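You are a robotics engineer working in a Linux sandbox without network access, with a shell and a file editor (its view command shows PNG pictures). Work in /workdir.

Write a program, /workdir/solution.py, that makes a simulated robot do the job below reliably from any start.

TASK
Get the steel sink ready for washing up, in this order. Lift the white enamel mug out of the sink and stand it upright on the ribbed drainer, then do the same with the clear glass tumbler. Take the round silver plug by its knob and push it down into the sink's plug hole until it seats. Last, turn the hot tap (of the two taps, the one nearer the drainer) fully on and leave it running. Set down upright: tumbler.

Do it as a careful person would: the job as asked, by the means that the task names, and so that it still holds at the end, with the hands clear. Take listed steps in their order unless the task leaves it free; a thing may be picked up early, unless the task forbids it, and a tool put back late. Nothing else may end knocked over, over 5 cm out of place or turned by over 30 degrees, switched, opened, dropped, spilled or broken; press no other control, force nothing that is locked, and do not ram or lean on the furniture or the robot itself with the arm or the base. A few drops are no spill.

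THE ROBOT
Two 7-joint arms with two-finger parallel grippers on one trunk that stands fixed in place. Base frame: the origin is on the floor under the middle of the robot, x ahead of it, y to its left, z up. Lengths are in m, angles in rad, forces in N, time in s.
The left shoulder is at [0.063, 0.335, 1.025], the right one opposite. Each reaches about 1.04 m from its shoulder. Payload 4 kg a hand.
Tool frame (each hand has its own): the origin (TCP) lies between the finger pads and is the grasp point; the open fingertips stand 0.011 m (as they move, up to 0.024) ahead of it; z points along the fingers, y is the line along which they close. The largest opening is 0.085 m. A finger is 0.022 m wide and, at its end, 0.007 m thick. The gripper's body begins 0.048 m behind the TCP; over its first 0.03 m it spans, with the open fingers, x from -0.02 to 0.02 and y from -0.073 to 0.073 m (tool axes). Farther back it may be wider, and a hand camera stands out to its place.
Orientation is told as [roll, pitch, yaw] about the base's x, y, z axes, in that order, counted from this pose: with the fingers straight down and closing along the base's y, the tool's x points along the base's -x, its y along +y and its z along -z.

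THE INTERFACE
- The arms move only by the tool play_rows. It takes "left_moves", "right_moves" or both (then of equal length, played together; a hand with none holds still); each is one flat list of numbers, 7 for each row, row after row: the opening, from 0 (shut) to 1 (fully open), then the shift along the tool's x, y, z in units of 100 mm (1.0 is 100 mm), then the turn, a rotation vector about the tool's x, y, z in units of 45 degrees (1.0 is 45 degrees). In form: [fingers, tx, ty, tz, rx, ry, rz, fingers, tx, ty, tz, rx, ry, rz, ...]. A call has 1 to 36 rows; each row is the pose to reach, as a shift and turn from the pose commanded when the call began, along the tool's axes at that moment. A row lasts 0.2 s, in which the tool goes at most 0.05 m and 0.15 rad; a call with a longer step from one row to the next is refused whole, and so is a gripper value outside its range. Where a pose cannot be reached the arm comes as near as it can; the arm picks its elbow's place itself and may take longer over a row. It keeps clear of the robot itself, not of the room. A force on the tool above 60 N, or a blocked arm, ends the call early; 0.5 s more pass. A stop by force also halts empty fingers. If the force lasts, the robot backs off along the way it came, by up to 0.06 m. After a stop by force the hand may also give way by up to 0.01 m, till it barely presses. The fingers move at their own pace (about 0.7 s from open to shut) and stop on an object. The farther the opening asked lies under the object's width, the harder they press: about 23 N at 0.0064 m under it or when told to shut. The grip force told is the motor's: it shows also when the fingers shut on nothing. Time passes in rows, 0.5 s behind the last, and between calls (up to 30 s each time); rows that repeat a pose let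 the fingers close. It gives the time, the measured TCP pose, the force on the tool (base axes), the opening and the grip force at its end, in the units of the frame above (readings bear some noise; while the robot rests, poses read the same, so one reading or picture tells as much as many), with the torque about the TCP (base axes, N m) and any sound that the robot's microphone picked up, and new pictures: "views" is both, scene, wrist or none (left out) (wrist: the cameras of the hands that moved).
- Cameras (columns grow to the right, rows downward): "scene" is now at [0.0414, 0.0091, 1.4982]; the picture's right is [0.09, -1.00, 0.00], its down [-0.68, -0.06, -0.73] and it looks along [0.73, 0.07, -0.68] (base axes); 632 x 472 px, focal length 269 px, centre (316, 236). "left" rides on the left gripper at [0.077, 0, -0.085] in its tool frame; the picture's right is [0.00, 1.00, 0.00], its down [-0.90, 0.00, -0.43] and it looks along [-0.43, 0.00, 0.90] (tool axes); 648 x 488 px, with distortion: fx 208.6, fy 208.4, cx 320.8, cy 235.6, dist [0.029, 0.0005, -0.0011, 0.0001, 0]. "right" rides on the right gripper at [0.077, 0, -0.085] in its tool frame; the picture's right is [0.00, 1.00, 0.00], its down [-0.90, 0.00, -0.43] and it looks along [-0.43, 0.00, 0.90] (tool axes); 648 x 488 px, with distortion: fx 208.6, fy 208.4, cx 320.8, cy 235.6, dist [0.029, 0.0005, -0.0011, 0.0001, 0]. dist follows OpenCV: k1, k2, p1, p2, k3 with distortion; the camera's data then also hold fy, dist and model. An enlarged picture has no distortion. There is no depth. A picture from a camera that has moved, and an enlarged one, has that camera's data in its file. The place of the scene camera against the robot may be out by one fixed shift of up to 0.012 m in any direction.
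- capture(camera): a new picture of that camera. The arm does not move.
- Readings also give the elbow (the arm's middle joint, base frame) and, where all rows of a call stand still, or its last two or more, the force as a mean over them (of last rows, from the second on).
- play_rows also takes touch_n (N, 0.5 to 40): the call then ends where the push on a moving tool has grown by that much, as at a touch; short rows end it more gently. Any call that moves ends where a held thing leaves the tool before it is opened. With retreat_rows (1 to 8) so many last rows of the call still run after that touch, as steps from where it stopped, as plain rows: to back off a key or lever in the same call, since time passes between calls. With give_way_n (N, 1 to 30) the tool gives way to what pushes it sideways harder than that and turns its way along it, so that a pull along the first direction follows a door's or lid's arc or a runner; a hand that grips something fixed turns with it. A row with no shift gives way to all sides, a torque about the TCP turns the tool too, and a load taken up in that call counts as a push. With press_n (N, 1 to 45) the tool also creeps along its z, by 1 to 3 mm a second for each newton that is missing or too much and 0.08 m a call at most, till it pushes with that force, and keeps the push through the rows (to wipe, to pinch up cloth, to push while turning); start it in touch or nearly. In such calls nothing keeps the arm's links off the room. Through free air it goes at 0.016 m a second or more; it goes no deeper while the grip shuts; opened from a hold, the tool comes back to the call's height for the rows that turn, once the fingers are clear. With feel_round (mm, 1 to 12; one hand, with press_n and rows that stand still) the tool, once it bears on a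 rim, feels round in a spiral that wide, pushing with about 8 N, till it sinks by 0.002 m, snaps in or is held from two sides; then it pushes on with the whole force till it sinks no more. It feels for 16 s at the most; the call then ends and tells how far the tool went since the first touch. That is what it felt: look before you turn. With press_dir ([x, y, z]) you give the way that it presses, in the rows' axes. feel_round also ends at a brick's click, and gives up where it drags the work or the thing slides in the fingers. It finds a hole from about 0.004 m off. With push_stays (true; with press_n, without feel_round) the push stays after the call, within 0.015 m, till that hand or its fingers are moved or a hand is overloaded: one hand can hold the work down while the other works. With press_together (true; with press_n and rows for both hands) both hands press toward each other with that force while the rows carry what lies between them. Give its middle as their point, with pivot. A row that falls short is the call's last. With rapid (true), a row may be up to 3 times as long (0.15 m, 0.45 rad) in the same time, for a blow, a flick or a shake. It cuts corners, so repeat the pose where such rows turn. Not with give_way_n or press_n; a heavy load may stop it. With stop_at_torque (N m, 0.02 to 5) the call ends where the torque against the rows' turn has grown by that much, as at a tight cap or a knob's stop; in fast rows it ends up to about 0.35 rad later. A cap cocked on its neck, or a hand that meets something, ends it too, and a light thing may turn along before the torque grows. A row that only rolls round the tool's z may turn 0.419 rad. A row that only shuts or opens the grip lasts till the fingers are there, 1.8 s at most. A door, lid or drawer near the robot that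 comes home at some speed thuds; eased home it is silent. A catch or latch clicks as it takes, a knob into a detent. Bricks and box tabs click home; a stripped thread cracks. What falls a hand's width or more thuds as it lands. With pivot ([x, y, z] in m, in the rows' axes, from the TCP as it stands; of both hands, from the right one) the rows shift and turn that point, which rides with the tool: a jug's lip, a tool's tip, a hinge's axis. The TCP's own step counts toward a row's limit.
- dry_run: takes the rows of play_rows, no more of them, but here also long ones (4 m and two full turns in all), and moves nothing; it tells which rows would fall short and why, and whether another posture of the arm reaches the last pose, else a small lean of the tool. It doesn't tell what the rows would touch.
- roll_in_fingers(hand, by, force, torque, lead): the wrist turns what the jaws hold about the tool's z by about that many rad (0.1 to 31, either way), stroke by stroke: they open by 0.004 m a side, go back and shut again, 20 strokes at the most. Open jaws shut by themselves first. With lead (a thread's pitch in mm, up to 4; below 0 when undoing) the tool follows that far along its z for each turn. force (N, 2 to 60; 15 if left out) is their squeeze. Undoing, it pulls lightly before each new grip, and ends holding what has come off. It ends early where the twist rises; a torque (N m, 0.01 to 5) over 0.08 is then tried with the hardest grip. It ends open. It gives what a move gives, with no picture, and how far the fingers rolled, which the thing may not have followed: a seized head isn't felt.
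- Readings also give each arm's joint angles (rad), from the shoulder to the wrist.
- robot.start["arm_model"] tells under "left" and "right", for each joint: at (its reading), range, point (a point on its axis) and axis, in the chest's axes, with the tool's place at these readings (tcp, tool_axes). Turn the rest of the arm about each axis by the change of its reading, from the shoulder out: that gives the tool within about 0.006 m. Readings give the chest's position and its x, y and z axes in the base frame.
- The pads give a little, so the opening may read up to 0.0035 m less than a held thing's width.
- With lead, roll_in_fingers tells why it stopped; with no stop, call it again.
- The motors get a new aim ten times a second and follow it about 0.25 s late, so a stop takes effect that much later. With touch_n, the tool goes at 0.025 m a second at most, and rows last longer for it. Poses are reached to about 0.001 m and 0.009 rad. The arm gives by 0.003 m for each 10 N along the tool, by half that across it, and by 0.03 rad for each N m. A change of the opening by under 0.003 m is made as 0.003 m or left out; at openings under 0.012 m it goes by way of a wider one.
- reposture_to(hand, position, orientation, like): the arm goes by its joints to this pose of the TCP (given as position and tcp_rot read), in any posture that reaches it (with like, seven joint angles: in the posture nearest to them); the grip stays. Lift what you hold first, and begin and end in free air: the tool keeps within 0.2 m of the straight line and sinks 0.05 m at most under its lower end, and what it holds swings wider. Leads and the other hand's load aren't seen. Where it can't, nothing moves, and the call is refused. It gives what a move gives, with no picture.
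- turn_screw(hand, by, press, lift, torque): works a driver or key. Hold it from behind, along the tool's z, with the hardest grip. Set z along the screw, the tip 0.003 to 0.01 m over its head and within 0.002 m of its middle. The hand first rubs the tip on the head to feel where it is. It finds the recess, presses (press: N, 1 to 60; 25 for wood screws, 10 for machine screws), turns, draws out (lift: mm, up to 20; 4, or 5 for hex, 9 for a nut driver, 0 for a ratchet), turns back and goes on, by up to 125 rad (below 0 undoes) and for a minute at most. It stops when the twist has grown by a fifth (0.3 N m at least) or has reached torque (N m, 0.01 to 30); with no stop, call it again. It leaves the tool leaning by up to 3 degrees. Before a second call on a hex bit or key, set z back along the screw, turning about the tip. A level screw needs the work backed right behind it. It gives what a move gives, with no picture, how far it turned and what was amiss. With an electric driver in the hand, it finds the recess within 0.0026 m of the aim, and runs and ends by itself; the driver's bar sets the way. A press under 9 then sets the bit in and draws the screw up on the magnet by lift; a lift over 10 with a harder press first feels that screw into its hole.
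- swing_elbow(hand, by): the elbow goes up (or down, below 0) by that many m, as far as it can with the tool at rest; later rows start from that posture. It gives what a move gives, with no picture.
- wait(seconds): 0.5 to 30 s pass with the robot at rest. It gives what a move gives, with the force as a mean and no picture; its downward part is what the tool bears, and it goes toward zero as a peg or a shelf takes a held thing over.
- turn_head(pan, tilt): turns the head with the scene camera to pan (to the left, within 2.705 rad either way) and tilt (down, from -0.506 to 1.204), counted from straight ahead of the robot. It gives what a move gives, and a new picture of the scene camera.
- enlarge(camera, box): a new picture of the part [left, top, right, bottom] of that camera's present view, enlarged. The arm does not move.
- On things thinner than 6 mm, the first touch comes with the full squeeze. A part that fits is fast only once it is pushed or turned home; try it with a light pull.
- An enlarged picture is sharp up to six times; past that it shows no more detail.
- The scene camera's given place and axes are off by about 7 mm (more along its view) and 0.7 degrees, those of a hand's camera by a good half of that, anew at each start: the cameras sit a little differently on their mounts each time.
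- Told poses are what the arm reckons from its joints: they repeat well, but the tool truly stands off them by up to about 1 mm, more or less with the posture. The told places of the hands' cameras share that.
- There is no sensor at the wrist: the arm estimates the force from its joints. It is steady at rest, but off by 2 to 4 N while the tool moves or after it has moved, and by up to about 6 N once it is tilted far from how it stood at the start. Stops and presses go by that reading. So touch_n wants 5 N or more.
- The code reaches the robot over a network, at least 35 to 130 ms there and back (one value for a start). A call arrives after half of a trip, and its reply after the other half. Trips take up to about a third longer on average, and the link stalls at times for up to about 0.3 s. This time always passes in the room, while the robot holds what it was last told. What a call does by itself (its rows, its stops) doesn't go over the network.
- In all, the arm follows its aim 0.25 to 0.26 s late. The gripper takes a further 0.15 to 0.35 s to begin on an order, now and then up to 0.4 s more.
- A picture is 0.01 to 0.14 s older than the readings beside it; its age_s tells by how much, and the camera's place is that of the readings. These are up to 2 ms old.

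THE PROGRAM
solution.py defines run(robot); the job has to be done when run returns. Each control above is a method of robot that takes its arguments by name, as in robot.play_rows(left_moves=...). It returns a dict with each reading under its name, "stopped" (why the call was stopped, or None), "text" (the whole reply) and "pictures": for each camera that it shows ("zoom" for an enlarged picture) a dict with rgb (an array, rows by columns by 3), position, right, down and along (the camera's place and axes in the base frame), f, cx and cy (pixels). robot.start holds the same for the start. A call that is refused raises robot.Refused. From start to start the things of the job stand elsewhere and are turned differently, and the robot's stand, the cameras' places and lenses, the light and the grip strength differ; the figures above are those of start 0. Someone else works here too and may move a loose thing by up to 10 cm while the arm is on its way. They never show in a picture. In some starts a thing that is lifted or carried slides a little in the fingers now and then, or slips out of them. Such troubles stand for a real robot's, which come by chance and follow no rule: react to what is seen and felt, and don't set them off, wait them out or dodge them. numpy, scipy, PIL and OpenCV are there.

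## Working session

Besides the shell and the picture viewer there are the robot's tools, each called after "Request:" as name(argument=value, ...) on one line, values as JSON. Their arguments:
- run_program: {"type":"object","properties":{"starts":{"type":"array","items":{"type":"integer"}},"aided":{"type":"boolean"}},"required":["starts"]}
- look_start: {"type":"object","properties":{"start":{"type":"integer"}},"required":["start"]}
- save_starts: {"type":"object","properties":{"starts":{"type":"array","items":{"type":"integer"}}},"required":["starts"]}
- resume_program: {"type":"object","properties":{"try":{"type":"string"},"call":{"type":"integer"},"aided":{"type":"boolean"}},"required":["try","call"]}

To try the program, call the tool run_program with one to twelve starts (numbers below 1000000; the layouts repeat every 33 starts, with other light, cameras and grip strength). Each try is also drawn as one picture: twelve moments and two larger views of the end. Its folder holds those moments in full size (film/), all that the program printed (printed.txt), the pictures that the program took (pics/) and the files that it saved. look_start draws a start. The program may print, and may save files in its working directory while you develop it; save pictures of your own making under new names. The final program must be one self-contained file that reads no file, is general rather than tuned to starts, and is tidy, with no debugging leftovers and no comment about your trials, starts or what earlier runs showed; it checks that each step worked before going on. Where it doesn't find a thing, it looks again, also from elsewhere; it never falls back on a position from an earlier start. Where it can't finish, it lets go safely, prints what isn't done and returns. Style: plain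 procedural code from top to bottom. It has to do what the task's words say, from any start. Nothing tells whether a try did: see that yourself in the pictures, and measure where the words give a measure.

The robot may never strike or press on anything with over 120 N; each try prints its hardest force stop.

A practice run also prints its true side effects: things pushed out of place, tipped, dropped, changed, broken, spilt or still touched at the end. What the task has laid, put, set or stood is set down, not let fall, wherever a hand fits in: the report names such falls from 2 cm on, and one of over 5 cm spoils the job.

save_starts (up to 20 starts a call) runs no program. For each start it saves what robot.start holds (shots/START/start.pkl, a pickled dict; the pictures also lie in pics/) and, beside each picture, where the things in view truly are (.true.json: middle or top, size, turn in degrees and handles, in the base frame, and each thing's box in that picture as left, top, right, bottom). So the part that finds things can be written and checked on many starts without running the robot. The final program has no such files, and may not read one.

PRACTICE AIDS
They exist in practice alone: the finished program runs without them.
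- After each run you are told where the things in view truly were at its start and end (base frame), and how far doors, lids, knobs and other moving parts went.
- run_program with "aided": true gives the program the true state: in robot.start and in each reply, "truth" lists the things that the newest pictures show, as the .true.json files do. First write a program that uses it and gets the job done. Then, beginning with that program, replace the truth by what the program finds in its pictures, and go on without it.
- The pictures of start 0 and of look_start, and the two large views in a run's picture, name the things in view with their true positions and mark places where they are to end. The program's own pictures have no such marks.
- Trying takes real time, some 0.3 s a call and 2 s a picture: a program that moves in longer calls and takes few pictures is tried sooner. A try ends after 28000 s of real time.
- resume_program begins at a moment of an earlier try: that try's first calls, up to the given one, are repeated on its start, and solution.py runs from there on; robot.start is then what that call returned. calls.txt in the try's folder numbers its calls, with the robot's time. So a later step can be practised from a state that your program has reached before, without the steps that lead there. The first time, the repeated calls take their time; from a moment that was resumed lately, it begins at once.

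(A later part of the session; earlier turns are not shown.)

Request:
run_program(starts=[1,2,3,4,8,11,12,16,24,29,30,31], aided=true)

```text
start 1: the program ran to its end; ended at 225 s after 121 calls; force stops 0; side effects: none; picture: runs/016_start1/film.png
truly, at the start (base frame, m): enamel mug middle [0.843, -0.109, 0.657], turned -120.0 degrees; catering sink drainer top [0.725, 0.345, 0.895], turned -90.0 degrees; tumbler middle [0.671, -0.107, 0.663], turned 177.0 degrees; plug middle [0.536, 0.131, 0.908], turned 58.0 degrees; catering sink plug hole top [0.73, -0.228, 0.617], turned -90.0 degrees; hot tap head middle [0.99, -0.138, 1.073], turned to 0.0 degrees (shut 0.0, open 85.0)
truly, at the end (base frame, m): enamel mug middle [0.712, 0.171, 0.935], turned -102.0 degrees; catering sink drainer top [0.725, 0.345, 0.895], turned -90.0 degrees; tumbler middle [0.602, 0.343, 0.941], turned -179.0 degrees; plug middle [0.731, -0.227, 0.63], turned 38.0 degrees; catering sink plug hole top [0.73, -0.228, 0.617], turned -90.0 degrees; hot tap head middle [0.99, -0.138, 1.073], turned to 85.0 degrees (shut 0.0, open 85.0)
truly, parts that move: hot tap head turns from 0 (shut) to 85 (open) degrees: 0 at the start, 0 to 85 on the way, 85 at the end; cold tap head turns from 0 (shut) to 85 (open) degrees: 0 at the start, 0 to 0 on the way, 0 at the end
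6 0.15   0.002 ] F [-0.5  0.2  0.7] w 0.0444 el 1.3051
  173 set_fingers 0 -> None at [0.5355 0.1299 0.9304 0.6976 0.15   0.002 ] F [-0.5 -0.2  0.4] w 0.0208 el 1.3051
    carry 96 175 [0.535, 0.1302, 0.9703] 0.0208 26.5
  175 locate pic#97 plug [0.536  0.1312 0.9349] 0.015 -> (0.5582, [0.5363 0.1312 0.9349]) ERR [ 0.3  0.2 -0.6] tilt 0 yaw 58.0
    carry 98 178 [0.573, -0.0891, 1.0314] 0.0208 27.3
    carry 99 182 [0.732, -0.2262, 0.7012] 0.0208 27.3
  182 locate pic#100 plug [ 0.7333 -0.2255  0.6658] 0.015 -> (0.6029, [ 0.7338 -0.226   0.6658]) ERR [ 0.8  0.  -0.7] tilt 0 yaw 38.0
    carry 101 184 [0.7304, -0.2272, 0.6725] 0.0208 27.4
    carry 102 187 [0.7311, -0.227, 0.652] 0.0208 27.2
  187 feel_toward [ 0.7304 -0.2274  0.6374  0.3491  0.15    0.    ] 6 0.003 -> True at [ 0.7311 -0.227   0.652   0.3476  0.154  -0.002 ] F [-1.6 -0.1  1.1] w 0.0208 el 1.1639
    carry 103 190 [0.7312, -0.2271, 0.6498] 0.0208 27.1
  190 feel_toward [ 0.7311 -0.227   0.602   0.3476  0.154  -0.002 ] 40 0.002 -> True at [ 0.7312 -0.2271  0.6498  0.3476  0.152  -0.002 ] F [-2.4 -0.3  2.5] w 0.0208 el 1.1611
    carry 104 192 [0.7296, -0.2272, 0.6482] 0.0384 0.1
  192 set_fingers 0.038 -> None at [ 0.7296 -0.2272  0.6482  0.3476  0.15   -0.002 ] F [-1.4  0.4 -0.1] w 0.0384 el 1.1609
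  194 feel_toward [ 0.7312 -0.2271  0.6798  0.3476  0.152  -0.002 ] 20 0.005 -> False at [ 0.7316 -0.2266  0.6804  0.3476  0.152  -0.002 ] F [ 0.  -0.2 -0.5] w 0.0384 el 1.1819
  198 set_fingers 0.085 -> None at [ 0.6545 -0.2278  0.8094  0.0106 -0.002   0.002 ] F [ 0.2 -1.   0.5] w 0.0852 el 1.28
  198 locate pic#109 plug [ 0.731  -0.2268  0.617 ] 0.03 -> (0.9957, [ 0.7322 -0.2268  0.617 ]) ERR [1.2 0.2 0.5] tilt 0 yaw 38.0
  198 inspect plug [ 0.731  -0.2268  0.617 ] -> True {foot=[ 0.7322 -0.2268  0.617 ] handle=None}
Done: seat the plug
  204 look_at_tap [0.0068 1.15   0.    ] -> ([ 0.9907 -0.1381  1.076 ], 0) {'centre': [0.99, -0.138, 1.073], 'now': 0.0}
  208 feel_toward [ 0.9437 -0.1203  1.0858  0.0068  1.15    0.    ] 8 -> False at [ 0.9434 -0.1206  1.0864  0.0126  1.152  -0.004 ] F [-2.   0.8 -3.9] w 0.0 el 1.278
  arc [0.9535, -0.1574, 1.0878] [-11.9, 6.1, -3.3]
  215 feel_toward [ 0.9835 -0.1572  1.0878  0.0086  1.15    0.007 ] 15 0.002 -> True at [ 0.9607 -0.1607  1.088   0.0036  1.143   0.004 ] F [-5.7  0.4 -3.4] w 0.0 el 1.2771
  218 look_at_tap [0.0068 1.15   0.    ] -> ([ 0.9909 -0.138   1.076 ], 1.492) {'centre': [0.99, -0.138, 1.073], 'now': 85.0}
Done: turn the hot tap fully on

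start 2: the program ran to its end; ended at 278 s after 143 calls; force stops 0; side effects: none; picture: runs/016_start2/film.png
truly, at the start (base frame, m): enamel mug middle [0.81, 0.035, 0.657], turned 83.0 degrees; catering sink drainer top [0.725, 0.395, 0.895], turned -90.0 degrees; tumbler middle [0.543, -0.389, 0.663], turned 2.0 degrees; plug middle [0.567, 0.306, 0.908], turned -36.0 degrees; catering sink plug hole top [0.73, -0.178, 0.617], turned -90.0 degrees; hot tap head middle [0.99, -0.088, 1.073], turned to 0.0 degrees (shut 0.0, open 85.0)
truly, at the end (base frame, m): enamel mug middle [0.797, 0.395, 0.935], turned 101.0 degrees; catering sink drainer top [0.725, 0.395, 0.895], turned -90.0 degrees; tumbler middle [0.64, 0.513, 0.941], turned 97.0 degrees; plug middle [0.73, -0.179, 0.63], turned -66.0 degrees; catering sink plug hole top [0.73, -0.178, 0.617], turned -90.0 degrees; hot tap head middle [0.99, -0.088, 1.073], turned to 85.0 degrees (shut 0.0, open 85.0)
truly, parts that move: hot tap head turns from 0 (shut) to 85 (open) degrees: 0 at the start, 0 to 85 on the way, 85 at the end; cold tap head turns from 0 (shut) to 85 (open) degrees: 0 at the start, 0 to 0 on the way, 0 at the end
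05 -> False at [ 0.5924 -0.03    0.6523  0.5236 -0.      0.    ] F [-0.1  2.5  1.7] w 0.044 el 1.183
  228 set_fingers 0 -> None at [ 0.5923 -0.0302  0.6524  0.5236 -0.      0.    ] F [0.3 2.4 1.4] w 0.0208 el 1.183
    carry 119 230 [0.5931, -0.03, 0.6924] 0.0208 42.5
  230 locate pic#120 plug [ 0.5931 -0.03    0.6574] 0.015 -> (0.659, [ 0.5936 -0.029   0.6574]) ERR [ 0.6  1.  -0.1] tilt 0 yaw -56.0
    carry 121 233 [0.7291, -0.1792, 0.702] 0.0208 41.6
  233 locate pic#122 plug [ 0.7293 -0.1792  0.667 ] 0.015 -> (0.588, [ 0.7303 -0.1789  0.667 ]) ERR [1.3 1.1 0.5] tilt 0 yaw -66.0
    carry 123 234 [0.7301, -0.1776, 0.6721] 0.0208 41.7
    carry 124 237 [0.7308, -0.1786, 0.6523] 0.0208 41.4
  237 feel_toward [ 0.7298 -0.1787  0.637   0.3491  0.      0.    ] 6 0.003 -> True at [ 0.7308 -0.1786  0.6523  0.3496 -0.002  -0.002 ] F [-0.1  0.3  1.2] w 0.0208 el 1.11
    carry 125 241 [0.7324, -0.1779, 0.6482] 0.0208 41.8
  241 feel_toward [ 0.7308 -0.1786  0.6023  0.3496 -0.002  -0.002 ] 40 0.002 -> True at [ 0.7324 -0.1779  0.6482  0.3476 -0.002   0.    ] F [-2.4  0.4  3.5] w 0.0208 el 1.1052
    carry 126 243 [0.7322, -0.1779, 0.6479] 0.0381 0.1
  243 set_fingers 0.038 -> None at [ 0.7322 -0.1779  0.6479  0.3476 -0.002   0.    ] F [-0.2  1.6 -0.2] w 0.0381 el 1.106
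  245 feel_toward [ 0.7324 -0.1779  0.6782  0.3476 -0.002   0.    ] 20 0.005 -> False at [ 0.7333 -0.1777  0.6774  0.3476 -0.      0.    ] F [ 0.  -0.4  0. ] w 0.0381 el 1.1248
  250 set_fingers 0.085 -> None at [ 0.6551 -0.1782  0.8089 -0.0156 -0.003   0.002 ] F [0.3 0.6 0.3] w 0.0853 el 1.2708
  250 locate pic#131 plug [ 0.7321 -0.1779  0.617 ] 0.03 -> (1.008, [ 0.7319 -0.1786  0.617 ]) ERR [1.9 0.4 0.5] tilt 0 yaw -66.0
  250 inspect plug [ 0.7321 -0.1779  0.617 ] -> True {foot=[ 0.7319 -0.1786  0.617 ] handle=None}
Done: seat the plug
  255 look_at_tap [-0.0123  1.15    0.    ] -> ([ 0.9915 -0.0872  1.076 ], 0) {'centre': [0.99, -0.088, 1.073], 'now': 0.0}
  260 feel_toward [ 0.9447 -0.0689  1.0858 -0.0123  1.15    0.    ] 8 -> False at [ 0.9447 -0.0694  1.085  -0.0296  1.155   0.017 ] F [1.8 0.  0.5] w 0.0 el 1.2561
  arc [0.9534, -0.1047, 1.0895] [-8.9, 7.2, 1.8]
  268 feel_toward [ 0.9834 -0.1051  1.0895 -0.0016  1.146   0.004 ] 15 0.002 -> True at [ 0.9623 -0.1091  1.0901 -0.0026  1.139  -0.004 ] F [-4.3  0.4  0.5] w 0.0 el 1.2579
  271 look_at_tap [-0.0123  1.15    0.    ] -> ([ 0.9918 -0.0873  1.076 ], 1.492) {'centre': [0.99, -0.088, 1.073], 'now': 85.0}
Done: turn the hot tap fully on

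start 3: the program ran to its end; ended at 265 s after 128 calls; force stops 0; side effects: none; picture: runs/016_start3/film.png
truly, at the start (base frame, m): enamel mug middle [0.797, -0.01, 0.657], turned 140.0 degrees; catering sink drainer top [0.725, 0.445, 0.895], turned -90.0 degrees; tumbler middle [0.862, -0.363, 0.663], turned 53.0 degrees; plug middle [0.72, 0.374, 0.908], turned -137.0 degrees; catering sink plug hole top [0.73, -0.128, 0.617], turned -90.0 degrees; hot tap head middle [0.99, -0.038, 1.073], turned to 0.0 degrees (shut 0.0, open 85.0)
truly, at the end (base frame, m): enamel mug middle [0.582, 0.555, 0.935], turned -170.0 degrees; catering sink drainer top [0.725, 0.445, 0.895], turned -90.0 degrees; tumbler middle [0.552, 0.285, 0.941], turned 105.0 degrees; plug middle [0.73, -0.127, 0.63], turned -179.0 degrees; catering sink plug hole top [0.73, -0.128, 0.617], turned -90.0 degrees; hot tap head middle [0.99, -0.038, 1.073], turned to 85.0 degrees (shut 0.0, open 85.0)
truly, parts that move: hot tap head turns from 0 (shut) to 85 (open) degrees: 0 at the start, 0 to 85 on the way, 85 at the end; cold tap head turns from 0 (shut) to 85 (open) degrees: 0 at the start, 0 to 0 on the way, 0 at the end
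004 ] F [ 0.5 -1.5  0.4] w 0.0441 el 1.313
  198 set_fingers 0 -> None at [0.7168 0.3732 0.9307 0.0016 0.295  0.004 ] F [ 0.7 -1.4  0.5] w 0.0204 el 1.313
    carry 100 200 [0.7167, 0.3734, 0.9713] 0.0204 28.1
  200 locate pic#101 plug [0.7196 0.3733 0.9357] 0.015 -> (0.4842, [0.7208 0.3733 0.9357]) ERR [ 0.8 -0.7  0.2] tilt 0 yaw -137.0
    carry 102 204 [0.6857, 0.0121, 1.0289] 0.0204 28.1
    carry 103 208 [0.7287, -0.1232, 0.7026] 0.0204 27.9
  208 locate pic#104 plug [ 0.7311 -0.1251  0.667 ] 0.015 -> (0.6042, [ 0.7311 -0.1263  0.667 ]) ERR [ 0.1 -0.3  0.5] tilt 0 yaw -178.0
    carry 105 210 [0.7273, -0.1243, 0.6721] 0.0204 28.2
    carry 106 213 [0.7286, -0.1251, 0.6526] 0.0204 27.7
  213 feel_toward [ 0.7282 -0.1244  0.6376 -0.6981  0.3     0.    ] 6 0.003 -> True at [ 0.7286 -0.1251  0.6526 -0.6976  0.297  -0.002 ] F [ 0.3 -0.1  1.7] w 0.0204 el 1.0378
    carry 107 217 [0.7283, -0.1253, 0.6499] 0.0204 28.1
  217 feel_toward [ 0.7286 -0.1251  0.6026 -0.6976  0.297  -0.002 ] 40 0.002 -> True at [ 0.7283 -0.1253  0.6499 -0.6996  0.293  -0.002 ] F [-1.1 -0.4  3.8] w 0.0204 el 1.0338
    carry 108 219 [0.7282, -0.1252, 0.6498] 0.0375 0.0
  219 set_fingers 0.038 -> None at [ 0.7282 -0.1252  0.6498 -0.6996  0.295  -0.002 ] F [ 0.9 -0.8  0.8] w 0.0375 el 1.0349
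  221 feel_toward [ 0.7283 -0.1253  0.6799 -0.6996  0.293  -0.002 ] 20 0.005 -> False at [ 0.7277 -0.1251  0.6788 -0.6996  0.295  -0.002 ] F [ 0.1 -0.5 -0.8] w 0.0375 el 1.0589
  225 set_fingers 0.085 -> None at [ 0.6878 -0.1037  0.7903 -0.5166  0.304   0.004 ] F [ 1.3 -0.9 -1.5] w 0.0852 el 1.1839
  225 locate pic#113 plug [ 0.7303 -0.127   0.617 ] 0.03 -> (1.015, [ 0.7303 -0.1265  0.617 ]) ERR [0.3 0.5 0.5] tilt 0 yaw -179.0
  225 inspect plug [ 0.7303 -0.127   0.617 ] -> True {foot=[ 0.7303 -0.1265  0.617 ] handle=None}
Done: seat the plug
  242 look_at_tap [0.0071 1.15   0.    ] -> ([ 0.9911 -0.0361  1.076 ], 0) {'centre': [0.99, -0.038, 1.073], 'now': 0.0}
  246 feel_toward [ 0.9441 -0.0183  1.0858  0.0071  1.15    0.    ] 8 -> False at [ 0.9437 -0.019   1.0856 -0.0056  1.152   0.012 ] F [-2.   1.1  0.2] w 0.0 el 1.238
  arc [0.9535, -0.0538, 1.0897] [-12.6, 5.5, 1.9]
  254 feel_toward [ 0.9835 -0.0536  1.0897  0.0156  1.145   0.005 ] 15 0.002 -> True at [ 0.9637 -0.0589  1.0917  0.0176  1.138  -0.007 ] F [-6.6  0.4  1.4] w 0.0 el 1.235
  258 look_at_tap [0.0071 1.15   0.    ] -> ([ 0.9907 -0.0364  1.076 ], 1.484) {'centre': [0.99, -0.038, 1.073], 'now': 85.0}
Done: turn the hot tap fully on

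start 4: the program ran to its end; ended at 302 s after 148 calls; force stops 0; side effects: none; picture: runs/016_start4/film.png
truly, at the start (base frame, m): enamel mug middle [0.87, -0.121, 0.657], turned 60.0 degrees; catering sink drainer top [0.725, 0.345, 0.895], turned -90.0 degrees; tumbler middle [0.626, -0.316, 0.663], turned 40.0 degrees; plug middle [0.563, 0.216, 0.908], turned 137.0 degrees; catering sink plug hole top [0.73, -0.228, 0.617], turned -90.0 degrees; hot tap head middle [0.99, -0.138, 1.073], turned to 0.0 degrees (shut 0.0, open 85.0)
truly, at the end (base frame, m): enamel mug middle [0.727, 0.19, 0.935], turned 71.0 degrees; catering sink drainer top [0.725, 0.345, 0.895], turned -90.0 degrees; tumbler middle [0.718, 0.38, 0.941], turned 81.0 degrees; plug middle [0.727, -0.231, 0.63], turned 101.0 degrees; catering sink plug hole top [0.73, -0.228, 0.617], turned -90.0 degrees; hot tap head middle [0.99, -0.138, 1.073], turned to 85.0 degrees (shut 0.0, open 85.0)
truly, parts that move: hot tap head turns from 0 (shut) to 85 (open) degrees: 0 at the start, 0 to 85 on the way, 85 at the end; cold tap head turns from 0 (shut) to 85 (open) degrees: 0 at the start, 0 to 0 on the way, 0 at the end
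.3    -0.003 ] F [ 0.  -0.4  1.5] w 0.0444 el 1.2731
  246 set_fingers 0 -> None at [ 0.5623  0.2152  0.9303  0.8676  0.3    -0.002 ] F [ 0.5 -0.3  2.3] w 0.0206 el 1.2739
    carry 123 248 [0.5617, 0.2148, 0.9705] 0.0206 28.9
  248 locate pic#124 plug [0.5637 0.217  0.9349] 0.015 -> (0.5994, [0.5639 0.2177 0.9349]) ERR [0.9 1.7 5.4] tilt 1 yaw 136.0
    carry 125 252 [0.6878, -0.0921, 1.0298] 0.0206 28.9
    carry 126 256 [0.7262, -0.2299, 0.7027] 0.0206 28.8
  256 locate pic#127 plug [ 0.7291 -0.2287  0.6671] 0.015 -> (0.6541, [ 0.7288 -0.2285  0.6671]) ERR [2.8 0.5 4.6] tilt 0 yaw 102.0
    carry 128 258 [0.7265, -0.2303, 0.6723] 0.0206 28.6
    carry 129 261 [0.7271, -0.2308, 0.6572] 0.0206 28.9
  261 feel_toward [ 0.7262 -0.2304  0.6376  0.3491  0.3     0.    ] 6 0.003 -> True at [ 0.7271 -0.2308  0.6572  0.3456  0.307  -0.003 ] F [ 0.6 -1.5 -0.3] w 0.0206 el 1.1961
    carry 130 265 [0.7287, -0.2302, 0.6503] 0.0203 28.6
  265 feel_toward [ 0.7271 -0.2308  0.6072  0.3456  0.307  -0.003 ] 40 0.002 -> True at [ 0.7287 -0.2302  0.6503  0.3496  0.305  -0.002 ] F [0.5 0.6 5.4] w 0.0203 el 1.19
    carry 131 266 [0.7286, -0.2302, 0.6501] 0.0381 0.0
  266 set_fingers 0.038 -> None at [ 0.7286 -0.2302  0.6501  0.3496  0.305  -0.002 ] F [2.2 1.1 0.8] w 0.0381 el 1.19
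  268 feel_toward [ 0.7287 -0.2302  0.6803  0.3496  0.305  -0.002 ] 20 0.005 -> False at [ 0.7298 -0.2299  0.6801  0.3496  0.305  -0.002 ] F [ 1.8 -0.3 -0.6] w 0.0381 el 1.2101
  274 set_fingers 0.085 -> None at [ 0.6549 -0.2293  0.8089  0.0056  0.002  -0.003 ] F [ 1.6  0.4 -1. ] w 0.0851 el 1.2791
  274 locate pic#136 plug [ 0.7316 -0.2292  0.617 ] 0.03 -> (1.049, [ 0.7292 -0.2299  0.617 ]) ERR [2.2 1.1 0.5] tilt 0 yaw 101.0
  274 inspect plug [ 0.7316 -0.2292  0.617 ] -> True {foot=[ 0.7292 -0.2299  0.617 ] handle=None}
Done: seat the plug
  279 look_at_tap [0.0086 1.15   0.    ] -> ([ 0.9917 -0.1368  1.076 ], 0) {'centre': [0.99, -0.138, 1.073], 'now': 0.0}
  284 feel_toward [ 0.9448 -0.119   1.0858  0.0086  1.15    0.    ] 8 -> False at [ 0.945  -0.1196  1.086   0.0086  1.154  -0.    ] F [-1.5 -0.3 -0.8] w 0.0 el 1.2693
  arc [0.9543, -0.1544, 1.0877] [-14.0, 5.8, 0.6]
  292 feel_toward [ 0.9843 -0.1541  1.0877  0.0116  1.143   0.009 ] 15 0.002 -> True at [ 0.9617 -0.1582  1.0888  0.0076  1.138   0.005 ] F [-5.7 -0.7  1.1] w 0.0 el 1.271
  295 look_at_tap [0.0086 1.15   0.    ] -> ([ 0.9919 -0.137   1.076 ], 1.492) {'centre': [0.99, -0.138, 1.073], 'now': 85.0}
Done: turn the hot tap fully on

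start 8: the program ran to its end; ended at 234 s after 120 calls; force stops 0; side effects: none; picture: runs/016_start8/film.png
truly, at the start (base frame, m): enamel mug middle [0.773, -0.062, 0.657], turned 47.0 degrees; catering sink drainer top [0.725, 0.445, 0.895], turned -90.0 degrees; tumbler middle [0.532, -0.336, 0.663], turned -114.0 degrees; plug middle [0.501, 0.411, 0.908], turned 132.0 degrees; catering sink plug hole top [0.73, -0.128, 0.617], turned -90.0 degrees; hot tap head middle [0.99, -0.038, 1.073], turned to 0.0 degrees (shut 0.0, open 85.0)
truly, at the end (base frame, m): enamel mug middle [0.794, 0.371, 0.935], turned 83.0 degrees; catering sink drainer top [0.725, 0.445, 0.895], turned -90.0 degrees; tumbler middle [0.671, 0.524, 0.941], turned -26.0 degrees; plug middle [0.729, -0.128, 0.63], turned 82.0 degrees; catering sink plug hole top [0.73, -0.128, 0.617], turned -90.0 degrees; hot tap head middle [0.99, -0.038, 1.073], turned to 85.0 degrees (shut 0.0, open 85.0)
truly, parts that move: hot tap head turns from 0 (shut) to 85 (open) degrees: 0 at the start, 0 to 85 on the way, 85 at the end; cold tap head turns from 0 (shut) to 85 (open) degrees: 0 at the start, 0 to 0 on the way, 0 at the end
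098 0.9317 0.1766 0.304  0.005 ] F [1.8 1.6 2.4] w 0.0445 el 1.4258
  170 set_fingers 0 -> None at [0.4986 0.4099 0.9317 0.1766 0.304  0.005 ] F [1.2 1.8 2.2] w 0.0209 el 1.4258
    carry 93 172 [0.4981, 0.4107, 0.9699] 0.0209 31.9
  172 locate pic#94 plug [0.501  0.4112 0.9343] 0.015 -> (0.5536, [0.501  0.4119 0.9343]) ERR [0.  0.9 0.8] tilt 0 yaw 132.0
    carry 95 175 [0.5612, 0.2106, 1.1008] 0.0209 32.9
    carry 96 180 [0.7251, -0.1273, 0.7034] 0.0209 32.7
  180 locate pic#97 plug [ 0.7275 -0.1295  0.6678] 0.015 -> (0.5997, [ 0.728  -0.1295  0.6678]) ERR [ 1.  -0.5  0.3] tilt 1 yaw 82.0
    carry 98 182 [0.7259, -0.126, 0.6735] 0.0209 32.5
    carry 99 185 [0.727, -0.1269, 0.6535] 0.0209 33.4
  185 feel_toward [ 0.726  -0.1262  0.6376 -0.6981  0.3     0.    ] 6 0.003 -> True at [ 0.727  -0.1269  0.6535 -0.6996  0.3     0.003 ] F [0.4 0.3 3.7] w 0.0209 el 1.0501
    carry 100 189 [0.7284, -0.128, 0.6502] 0.0209 32.7
  189 feel_toward [ 0.727  -0.1269  0.6035 -0.6996  0.3     0.003 ] 40 0.002 -> True at [ 0.7284 -0.128   0.6502 -0.7006  0.305   0.    ] F [-3.8  2.5  6.5] w 0.0209 el 1.046
    carry 101 190 [0.7283, -0.128, 0.6501] 0.038 0.1
  190 set_fingers 0.038 -> None at [ 0.7283 -0.128   0.6501 -0.7006  0.305   0.    ] F [-0.4  0.3  3.6] w 0.038 el 1.047
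  192 feel_toward [ 0.7284 -0.128   0.6802 -0.7006  0.305   0.    ] 20 0.005 -> False at [ 0.7296 -0.1284  0.6797 -0.7016  0.307   0.002 ] F [-0.9  0.8  1.9] w 0.038 el 1.067
  197 set_fingers 0.085 -> None at [ 0.6893 -0.1053  0.7895 -0.5236  0.3    -0.005 ] F [0.9 1.1 1. ] w 0.0851 el 1.199
  197 locate pic#106 plug [ 0.7307 -0.13    0.617 ] 0.03 -> (1.029, [ 0.7293 -0.1283  0.617 ]) ERR [ 0.3 -0.3  0.5] tilt 0 yaw 82.0
  197 inspect plug [ 0.7307 -0.13    0.617 ] -> True {foot=[ 0.7293 -0.1283  0.617 ] handle=None}
Done: seat the plug
  212 look_at_tap [-0.0023  1.15    0.    ] -> ([ 0.991  -0.0391  1.076 ], 0) {'centre': [0.99, -0.038, 1.073], 'now': 0.0}
  216 feel_toward [ 0.9441 -0.0211  1.0858 -0.0023  1.15    0.    ] 8 -> False at [ 0.9446 -0.0219  1.0861  0.0006  1.147  -0.009 ] F [-2.3 -1.4  0.4] w 0.0 el 1.2349
  arc [0.9529, -0.0569, 1.0881] [-11.8, 3.2, 2.4]
  224 feel_toward [ 0.9829 -0.057   1.0881 -0.0156  1.152   0.03  ] 15 0.002 -> True at [ 0.9616 -0.061   1.0885 -0.0176  1.145   0.023 ] F [-5.8 -2.5  1.7] w 0.0 el 1.24
  227 look_at_tap [-0.0023  1.15    0.    ] -> ([ 0.9913 -0.0385  1.076 ], 1.492) {'centre': [0.99, -0.038, 1.073], 'now': 85.0}
Done: turn the hot tap fully on

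start 11: the program ran to its end; ended at 241 s after 121 calls; force stops 0; side effects: none; picture: runs/016_start11/film.png
truly, at the start (base frame, m): enamel mug middle [0.839, -0.216, 0.657], turned -5.0 degrees; catering sink drainer top [0.725, 0.445, 0.895], turned -90.0 degrees; tumbler middle [0.523, -0.134, 0.663], turned 78.0 degrees; plug middle [0.705, 0.39, 0.908], turned -170.0 degrees; catering sink plug hole top [0.73, -0.128, 0.617], turned -90.0 degrees; hot tap head middle [0.99, -0.038, 1.073], turned to 0.0 degrees (shut 0.0, open 85.0)
truly, at the end (base frame, m): enamel mug middle [0.558, 0.294, 0.935], turned 45.0 degrees; catering sink drainer top [0.725, 0.445, 0.895], turned -90.0 degrees; tumbler middle [0.593, 0.564, 0.941], turned 139.0 degrees; plug middle [0.729, -0.128, 0.63], turned 149.0 degrees; catering sink plug hole top [0.73, -0.128, 0.617], turned -90.0 degrees; hot tap head middle [0.99, -0.038, 1.073], turned to 85.0 degrees (shut 0.0, open 85.0)
truly, parts that move: hot tap head turns from 0 (shut) to 85 (open) degrees: 0 at the start, 0 to 85 on the way, 85 at the end; cold tap head turns from 0 (shut) to 85 (open) degrees: 0 at the start, 0 to 0 on the way, 0 at the end
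 0.002 ] F [ 0.1 -0.8  0.6] w 0.0443 el 1.35
  174 set_fingers 0 -> None at [ 0.7019  0.3898  0.9309 -0.0004  0.305   0.003 ] F [-0.2 -0.6  0.5] w 0.0205 el 1.35
    carry 93 176 [0.7017, 0.3898, 0.9711] 0.0205 42.6
  176 locate pic#94 plug [0.7046 0.3897 0.9355] 0.015 -> (0.4685, [0.7055 0.3897 0.9355]) ERR [ 0.5  0.7 -0. ] tilt 0 yaw -170.0
    carry 95 179 [0.684, 0.2104, 1.0996] 0.0205 42.6
    carry 96 184 [0.7266, -0.1245, 0.7029] 0.0205 42.7
  184 locate pic#97 plug [ 0.729  -0.1265  0.6673] 0.015 -> (0.6256, [ 0.7297 -0.127   0.6673]) ERR [ 0.7  0.  -0.2] tilt 0 yaw 149.0
    carry 98 186 [0.7264, -0.1255, 0.6727] 0.0205 42.5
    carry 99 188 [0.7272, -0.126, 0.6529] 0.0205 42.5
  188 feel_toward [ 0.7268 -0.1251  0.6376 -0.6981  0.3     0.    ] 6 0.003 -> True at [ 0.7272 -0.126   0.6529 -0.7016  0.299   0.004 ] F [ 0.   0.9 -0.4] w 0.0205 el 1.051
    carry 100 192 [0.7279, -0.1266, 0.6499] 0.0205 42.5
  192 feel_toward [ 0.7272 -0.126   0.6029 -0.7016  0.299   0.004 ] 40 0.002 -> True at [ 0.7279 -0.1266  0.6499 -0.6956  0.298   0.    ] F [-4.2  3.1  3.8] w 0.0205 el 1.0449
    carry 101 194 [0.7279, -0.1266, 0.6497] 0.0375 0.1
  194 set_fingers 0.038 -> None at [ 0.7279 -0.1266  0.6497 -0.6956  0.298   0.    ] F [ 0.6  0.4 -0.6] w 0.0375 el 1.046
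  196 feel_toward [ 0.7279 -0.1266  0.6799 -0.6956  0.298   0.    ] 20 0.005 -> False at [ 0.7295 -0.1274  0.6795 -0.6956  0.298   0.    ] F [ 0.2  1.  -2.8] w 0.0375 el 1.0649
  201 set_fingers 0.085 -> None at [ 0.6886 -0.1042  0.7901 -0.5266  0.3     0.002 ] F [-0.1 -0.3 -0.9] w 0.0853 el 1.2028
  201 locate pic#106 plug [ 0.7301 -0.1285  0.617 ] 0.03 -> (1.01, [ 0.7289 -0.1273  0.617 ]) ERR [-0.1  0.7  0.5] tilt 0 yaw 149.0
  201 inspect plug [ 0.7301 -0.1285  0.617 ] -> True {foot=[ 0.7289 -0.1273  0.617 ] handle=None}
Done: seat the plug
  218 look_at_tap [-0.0004  1.15    0.    ] -> ([ 0.9888 -0.0381  1.076 ], 0) {'centre': [0.99, -0.038, 1.073], 'now': 0.0}
  222 feel_toward [ 0.9419 -0.0201  1.0858 -0.0004  1.15    0.    ] 8 -> False at [ 0.9419 -0.0202  1.0854 -0.0004  1.15   -0.002 ] F [3.3 1.7 2.4] w 0.0 el 1.2369
  arc [0.9516, -0.0579, 1.0899] [-11.1, 5.4, 1.3]
  230 feel_toward [ 0.9816 -0.0579  1.0899 -0.0056  1.143   0.016 ] 15 0.002 -> True at [ 0.9627 -0.0628  1.0905 -0.0066  1.136   0.005 ] F [-3.7  1.   2.5] w 0.0 el 1.236
  234 look_at_tap [-0.0004  1.15    0.    ] -> ([ 0.9889 -0.038   1.076 ], 1.484) {'centre': [0.99, -0.038, 1.073], 'now': 85.0}
Done: turn the hot tap fully on

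start 12: the program ran to its end; ended at 31 s after 17 calls; force stops 0; side effects: none; picture: runs/016_start12/film.png
truly, at the start (base frame, m): enamel mug middle [0.686, 0.534, 0.657], turned -42.0 degrees; catering sink drainer top [0.339, 0.757, 0.895], turned -45.0 degrees; tumbler middle [0.595, 0.382, 0.663], turned -94.0 degrees; plug middle [0.267, 0.542, 0.908], turned -98.0 degrees; catering sink plug hole top [0.748, 0.355, 0.617], turned -45.0 degrees; hot tap head middle [0.868, 0.603, 1.073], turned to 0.0 degrees (shut 0.0, open 85.0)
truly, at the end (base frame, m): enamel mug middle [0.686, 0.534, 0.657], turned -42.0 degrees; catering sink drainer top [0.339, 0.757, 0.895], turned -45.0 degrees; tumbler middle [0.595, 0.382, 0.663], turned -94.0 degrees; plug middle [0.267, 0.542, 0.908], turned -98.0 degrees; catering sink plug hole top [0.748, 0.355, 0.617], turned -45.0 degrees; hot tap head middle [0.868, 0.603, 1.073], turned to 0.0 degrees (shut 0.0, open 85.0)
truly, parts that move: hot tap head turns from 0 (shut) to 85 (open) degrees: 0 at the start, 0 to 0 on the way, 0 at the end
  15 clear_the_view  -> None 
  16 match_sink pic#None [0.3556 0.603  0.902 ] 1.1 0.008 arr(81,) -> (0.5775, [0.7285 0.3457 0.7937]) 
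Trying again: there is no clear way for the hand.
  21 set_fingers 0.085 -> None at [ 0.4203  0.42    1.2     0.2476  0.101  -0.003 ] F [-0.3 -0.9 -0.2] w 0.0851 el 1.4352
Trying again: there is no clear way for the hand.
  22 set_fingers 0.085 -> None at [ 0.4203  0.42    1.2     0.2476  0.103  -0.004 ] F [-0.2 -0.9 -0.2] w 0.0851 el 1.4352
Trying again: there is no clear way for the hand.
  22 set_fingers 0.085 -> None at [ 0.4203  0.42    1.2     0.2486  0.101  -0.002 ] F [-0.2 -1.  -0.2] w 0.0851 el 1.435
Trying again: there is no clear way for the hand.
  23 set_fingers 0.085 -> None at [ 0.4203  0.42    1.2     0.2486  0.101  -0.002 ] F [-0.2 -0.9 -0.2] w 0.0851 el 1.4351
Trying again: there is no clear way for the hand.
  24 set_fingers 0.085 -> None at [ 0.4203  0.42    1.2     0.2486  0.101  -0.002 ] F [-0.3 -0.9 -0.2] w 0.0851 el 1.4351
Trying again: there is no clear way for the hand.
  25 set_fingers 0.085 -> None at [ 0.4203  0.42    1.2     0.2486  0.101  -0.002 ] F [-0.2 -0.9 -0.2] w 0.0851 el 1.4351
Trying again: there is no clear way for the hand.
  26 set_fingers 0.085 -> None at [ 0.4203  0.42    1.2     0.2486  0.101  -0.002 ] F [-0.3 -0.9 -0.2] w 0.0851 el 1.4351
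Trying again: there is no clear way for the hand.
  27 set_fingers 0.085 -> None at [ 0.4203  0.42    1.2     0.2486  0.101  -0.002 ] F [-0.3 -0.9 -0.1] w 0.0851 el 1.4351
Not done: find the sink; stand the mug on the drainer; stand the tumbler on the drainer; seat the plug; turn the hot tap fully on

start 16: the program ran to its end; ended at 302 s after 162 calls; force stops 0; side effects: none; picture: runs/016_start16/film.png
truly, at the start (base frame, m): enamel mug middle [0.656, -0.046, 0.657], turned 174.0 degrees; catering sink drainer top [0.725, 0.345, 0.895], turned -90.0 degrees; tumbler middle [0.575, -0.406, 0.663], turned -96.0 degrees; plug middle [0.497, 0.378, 0.908], turned -98.0 degrees; catering sink plug hole top [0.73, -0.228, 0.617], turned -90.0 degrees; hot tap head middle [0.99, -0.138, 1.073], turned to 0.0 degrees (shut 0.0, open 85.0)
truly, at the end (base frame, m): enamel mug middle [0.662, 0.293, 0.935], turned -177.0 degrees; catering sink drainer top [0.725, 0.345, 0.895], turned -90.0 degrees; tumbler middle [0.555, 0.18, 0.941], turned 27.0 degrees; plug middle [0.728, -0.227, 0.63], turned -148.0 degrees; catering sink plug hole top [0.73, -0.228, 0.617], turned -90.0 degrees; hot tap head middle [0.99, -0.138, 1.073], turned to 85.0 degrees (shut 0.0, open 85.0)
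truly, parts that move: hot tap head turns from 0 (shut) to 85 (open) degrees: 0 at the start, 0 to 85 on the way, 85 at the end; cold tap head turns from 0 (shut) to 85 (open) degrees: 0 at the start, 0 to 0 on the way, 0 at the end
 [ 0.6003 -0.0837  0.6516  0.3456  0.002   0.002 ] F [-0.2  1.3 -0.4] w 0.0439 el 1.1959
  253 set_fingers 0 -> None at [ 0.6004 -0.0835  0.6521  0.3456  0.004   0.002 ] F [-0.3  1.4 -0.3] w 0.0208 el 1.1959
    carry 138 255 [0.5995, -0.0837, 0.6922] 0.0208 40.8
  255 locate pic#139 plug [ 0.5994 -0.0838  0.6572] 0.015 -> (0.6866, [ 0.5992 -0.0838  0.6572]) ERR [ 1.2  0.2 -0.3] tilt 0 yaw -148.0
    carry 140 258 [0.7285, -0.2273, 0.7019] 0.0208 40.5
  258 locate pic#141 plug [ 0.7286 -0.2273  0.6669] 0.015 -> (0.6406, [ 0.7279 -0.227   0.6669]) ERR [0.9 1.  0.4] tilt 0 yaw -148.0
    carry 142 260 [0.7291, -0.2259, 0.6721] 0.0208 41.1
    carry 143 262 [0.7299, -0.2264, 0.6521] 0.0208 41.1
  262 feel_toward [ 0.7287 -0.2267  0.637   0.3491  0.      0.    ] 6 0.003 -> True at [ 0.7299 -0.2264  0.6521  0.3436 -0.003  -0.    ] F [-1.3  0.6  0.8] w 0.0208 el 1.1229
    carry 144 266 [0.7305, -0.2262, 0.6481] 0.0204 40.2
  266 feel_toward [ 0.7299 -0.2264  0.6021  0.3436 -0.003  -0.    ] 40 0.002 -> True at [ 0.7305 -0.2262  0.6481  0.3436 -0.003  -0.002 ] F [-1.6  0.8  3.4] w 0.0204 el 1.119
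    carry 145 268 [0.7304, -0.2262, 0.648] 0.038 0.2
  268 set_fingers 0.038 -> None at [ 0.7304 -0.2262  0.648   0.3436 -0.003  -0.    ] F [-0.7  1.   0.1] w 0.038 el 1.119
  270 feel_toward [ 0.7305 -0.2262  0.6781  0.3436 -0.003  -0.002 ] 20 0.005 -> False at [ 0.7291 -0.2264  0.6774  0.3436 -0.003  -0.    ] F [-0.8  0.3 -0.2] w 0.038 el 1.1411
  274 set_fingers 0.085 -> None at [ 0.6534 -0.2269  0.8085  0.0086 -0.001   0.    ] F [-0.1  0.9  0.2] w 0.0852 el 1.281
  274 locate pic#150 plug [ 0.7303 -0.2262  0.617 ] 0.03 -> (0.9786, [ 0.7272 -0.2257  0.617 ]) ERR [-0.8  1.3  0.5] tilt 0 yaw -148.0
  274 inspect plug [ 0.7303 -0.2262  0.617 ] -> True {foot=[ 0.7272 -0.2257  0.617 ] handle=None}
Done: seat the plug
  280 look_at_tap [0.0047 1.15   0.    ] -> ([ 0.9903 -0.1373  1.076 ], 0) {'centre': [0.99, -0.138, 1.073], 'now': 0.0}
  284 feel_toward [ 0.9433 -0.1194  1.0858  0.0047  1.15    0.    ] 8 -> False at [ 0.9436 -0.1199  1.0867 -0.0016  1.148   0.012 ] F [-2.1  1.5  2.8] w 0.0 el 1.276
  arc [0.9534, -0.1564, 1.0879] [-12.8, 5.5, 4.1]
  292 feel_toward [ 0.9834 -0.1563  1.0879  0.0056  1.147   0.011 ] 15 0.002 -> True at [ 0.9614 -0.1608  1.0882  0.0036  1.14    0.003 ] F [-6.9  0.7  3.6] w 0.0 el 1.2749
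  295 look_at_tap [0.0047 1.15   0.    ] -> ([ 0.9901 -0.1375  1.076 ], 1.492) {'centre': [0.99, -0.138, 1.073], 'now': 85.0}
Done: turn the hot tap fully on

start 24: the program ran to its end; ended at 306 s after 163 calls; force stops 0; side effects: none; picture: runs/016_start24/film.png
truly, at the start (base frame, m): enamel mug middle [0.829, -0.168, 0.657], turned -89.0 degrees; catering sink drainer top [0.725, 0.345, 0.895], turned -90.0 degrees; tumbler middle [0.511, -0.42, 0.663], turned 166.0 degrees; plug middle [0.759, 0.301, 0.908], turned 145.0 degrees; catering sink plug hole top [0.73, -0.228, 0.617], turned -90.0 degrees; hot tap head middle [0.99, -0.138, 1.073], turned to 0.0 degrees (shut 0.0, open 85.0)
truly, at the end (base frame, m): enamel mug middle [0.563, 0.254, 0.935], turned -46.0 degrees; catering sink drainer top [0.725, 0.345, 0.895], turned -90.0 degrees; tumbler middle [0.639, 0.459, 0.941], turned -114.0 degrees; plug middle [0.73, -0.227, 0.63], turned 105.0 degrees; catering sink plug hole top [0.73, -0.228, 0.617], turned -90.0 degrees; hot tap head middle [0.99, -0.138, 1.073], turned to 85.0 degrees (shut 0.0, open 85.0); glasswasher start button middle [0.482, 0.88, 1.061], slid to -0.0 (shut 0.0, open 0.002)
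truly, parts that move: hot tap head turns from 0 (shut) to 85 (open) degrees: 0 at the start, 0 to 85 on the way, 85 at the end; glasswasher start button slides from 0 (shut) to 2 (open) mm: -0 at the start, -0 to -0 on the way, -0 at the end; cold tap head turns from 0 (shut) to 85 (open) degrees: 0 at the start, 0 to 0 on the way, 0 at the end
False at [ 0.6    -0.1689  0.6522  0.3476  0.005  -0.002 ] F [ 3.6  0.8 -1. ] w 0.0439 el 1.2139
  254 set_fingers 0 -> None at [ 0.5998 -0.1688  0.6527  0.3476 -0.     -0.002 ] F [0.8 1.  0.9] w 0.0208 el 1.2139
    carry 139 256 [0.6002, -0.1697, 0.692] 0.0208 36.9
  256 locate pic#140 plug [ 0.6002 -0.1698  0.657 ] 0.015 -> (0.6594, [ 0.6005 -0.1691  0.657 ]) ERR [ 1.5  0.9 -0.5] tilt 0 yaw 105.0
    carry 141 258 [0.7304, -0.2273, 0.7014] 0.0208 37.2
  258 locate pic#142 plug [ 0.7303 -0.2271  0.6664] 0.015 -> (0.5911, [ 0.7306 -0.2271  0.6664]) ERR [ 1.6  0.9 -0.1] tilt 0 yaw 105.0
    carry 143 260 [0.7299, -0.2273, 0.6719] 0.0208 37.3
    carry 144 263 [0.7312, -0.2268, 0.6524] 0.0208 37.2
  263 feel_toward [ 0.7302 -0.2275  0.637   0.3491  0.      0.    ] 6 0.003 -> True at [ 0.7312 -0.2268  0.6524  0.3476 -0.     -0.003 ] F [ 3.1  0.4 -0.3] w 0.0208 el 1.123
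    carry 145 267 [0.7329, -0.2265, 0.6472] 0.0208 36.9
  267 feel_toward [ 0.7312 -0.2268  0.6024  0.3476 -0.     -0.003 ] 40 0.002 -> True at [ 0.7329 -0.2265  0.6472  0.3506  0.002  -0.002 ] F [-2.1 -2.2  3.9] w 0.0208 el 1.1169
    carry 146 268 [0.7328, -0.2266, 0.647] 0.038 0.1
  268 set_fingers 0.038 -> None at [ 0.7328 -0.2266  0.647   0.3506  0.002  -0.002 ] F [ 0.6  0.4 -0.6] w 0.038 el 1.1169
  270 feel_toward [ 0.7329 -0.2265  0.6772  0.3506  0.002  -0.002 ] 20 0.005 -> False at [ 0.7336 -0.226   0.677   0.3506  0.002  -0.002 ] F [ 1.6 -1.6 -0.6] w 0.038 el 1.137
  275 set_fingers 0.085 -> None at [ 0.6557 -0.2265  0.8086  0.0056 -0.      0.    ] F [-0.2 -0.1  1.3] w 0.0852 el 1.2779
  275 locate pic#151 plug [ 0.7329 -0.2266  0.617 ] 0.03 -> (1.01, [ 0.731  -0.2285  0.617 ]) ERR [ 1.  -1.5  0.5] tilt 0 yaw 105.0
  275 inspect plug [ 0.7329 -0.2266  0.617 ] -> True {foot=[ 0.731  -0.2285  0.617 ] handle=None}
Done: seat the plug
  282 look_at_tap [0.0011 1.15   0.    ] -> ([ 0.9905 -0.1383  1.076 ], 0) {'centre': [0.99, -0.138, 1.073], 'now': 0.0}
  286 feel_toward [ 0.9436 -0.1203  1.0858  0.0011  1.15    0.    ] 8 -> False at [ 0.9435 -0.1207  1.0854  0.0016  1.15    0.004 ] F [1.3 3.  0.9] w 0.0 el 1.271
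  arc [0.9543, -0.1573, 1.0887] [-11.1, 6.7, 3.3]
  294 feel_toward [ 0.9843 -0.1573  1.0887  0.0106  1.141  -0.004 ] 15 0.002 -> True at [ 0.9623 -0.1606  1.0891  0.0086  1.134  -0.009 ] F [-3.5 -0.2  4. ] w 0.0 el 1.2691
  298 look_at_tap [0.0011 1.15   0.    ] -> ([ 0.9908 -0.1382  1.076 ], 1.484) {'centre': [0.99, -0.138, 1.073], 'now': 85.0}
Done: turn the hot tap fully on

start 29: the program ran to its end; ended at 264 s after 143 calls; force stops 0; side effects: none; picture: runs/016_start29/film.png
truly, at the start (base frame, m): enamel mug middle [0.522, -0.13, 0.657], turned 76.0 degrees; catering sink drainer top [0.725, 0.345, 0.895], turned -90.0 degrees; tumbler middle [0.678, -0.261, 0.663], turned 23.0 degrees; plug middle [0.681, 0.181, 0.908], turned 139.0 degrees; catering sink plug hole top [0.73, -0.228, 0.617], turned -90.0 degrees; hot tap head middle [0.99, -0.138, 1.073], turned to 0.0 degrees (shut 0.0, open 85.0)
truly, at the end (base frame, m): enamel mug middle [0.619, 0.388, 0.935], turned 169.0 degrees; catering sink drainer top [0.725, 0.345, 0.895], turned -90.0 degrees; tumbler middle [0.836, 0.307, 0.941], turned 57.0 degrees; plug middle [0.73, -0.228, 0.63], turned 99.0 degrees; catering sink plug hole top [0.73, -0.228, 0.617], turned -90.0 degrees; hot tap head middle [0.99, -0.138, 1.073], turned to 85.0 degrees (shut 0.0, open 85.0)
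truly, parts that move: hot tap head turns from 0 (shut) to 85 (open) degrees: 0 at the start, 0 to 85 on the way, 85 at the end; cold tap head turns from 0 (shut) to 85 (open) degrees: 0 at the start, 0 to 0 on the way, 0 at the end
5 -> False at [ 0.5976 -0.0757  0.6523  0.5216  0.003   0.001 ] F [-1.8 -0.6 -1.4] w 0.0445 el 1.195
  215 set_fingers 0 -> None at [ 0.5977 -0.0756  0.6527  0.5176  0.002   0.002 ] F [-1.4 -0.1 -2. ] w 0.0203 el 1.195
    carry 119 217 [0.597, -0.076, 0.692] 0.0203 32.2
  217 locate pic#120 plug [ 0.5969 -0.0762  0.657 ] 0.015 -> (0.675, [ 0.5972 -0.0762  0.657 ]) ERR [1.2 1.8 0.5] tilt 1 yaw 109.0
    carry 121 220 [0.7303, -0.2268, 0.7013] 0.0203 31.3
  220 locate pic#122 plug [ 0.7305 -0.2267  0.6663] 0.015 -> (0.6071, [ 0.7298 -0.2269  0.6663]) ERR [0.8 2.1 0.8] tilt 0 yaw 99.0
    carry 123 222 [0.7309, -0.2265, 0.673] 0.0203 31.8
    carry 124 224 [0.7317, -0.2259, 0.6528] 0.0203 31.8
  224 feel_toward [ 0.7307 -0.2264  0.637   0.3491  0.      0.    ] 6 0.003 -> True at [ 0.7317 -0.2259  0.6528  0.3506 -0.002  -0.003 ] F [-0.9 -0.5 -0.7] w 0.0203 el 1.1209
    carry 125 228 [0.7329, -0.2255, 0.6481] 0.0203 31.4
  228 feel_toward [ 0.7317 -0.2259  0.6028  0.3506 -0.002  -0.003 ] 40 0.002 -> True at [ 0.7329 -0.2255  0.6481  0.3556 -0.     -0.002 ] F [-4.5 -1.8  2.7] w 0.0203 el 1.1171
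    carry 126 230 [0.7328, -0.2255, 0.6478] 0.0376 0.1
  230 set_fingers 0.038 -> None at [ 0.7328 -0.2255  0.6478  0.3556 -0.     -0.002 ] F [-1.4 -0.5 -1.6] w 0.0376 el 1.1171
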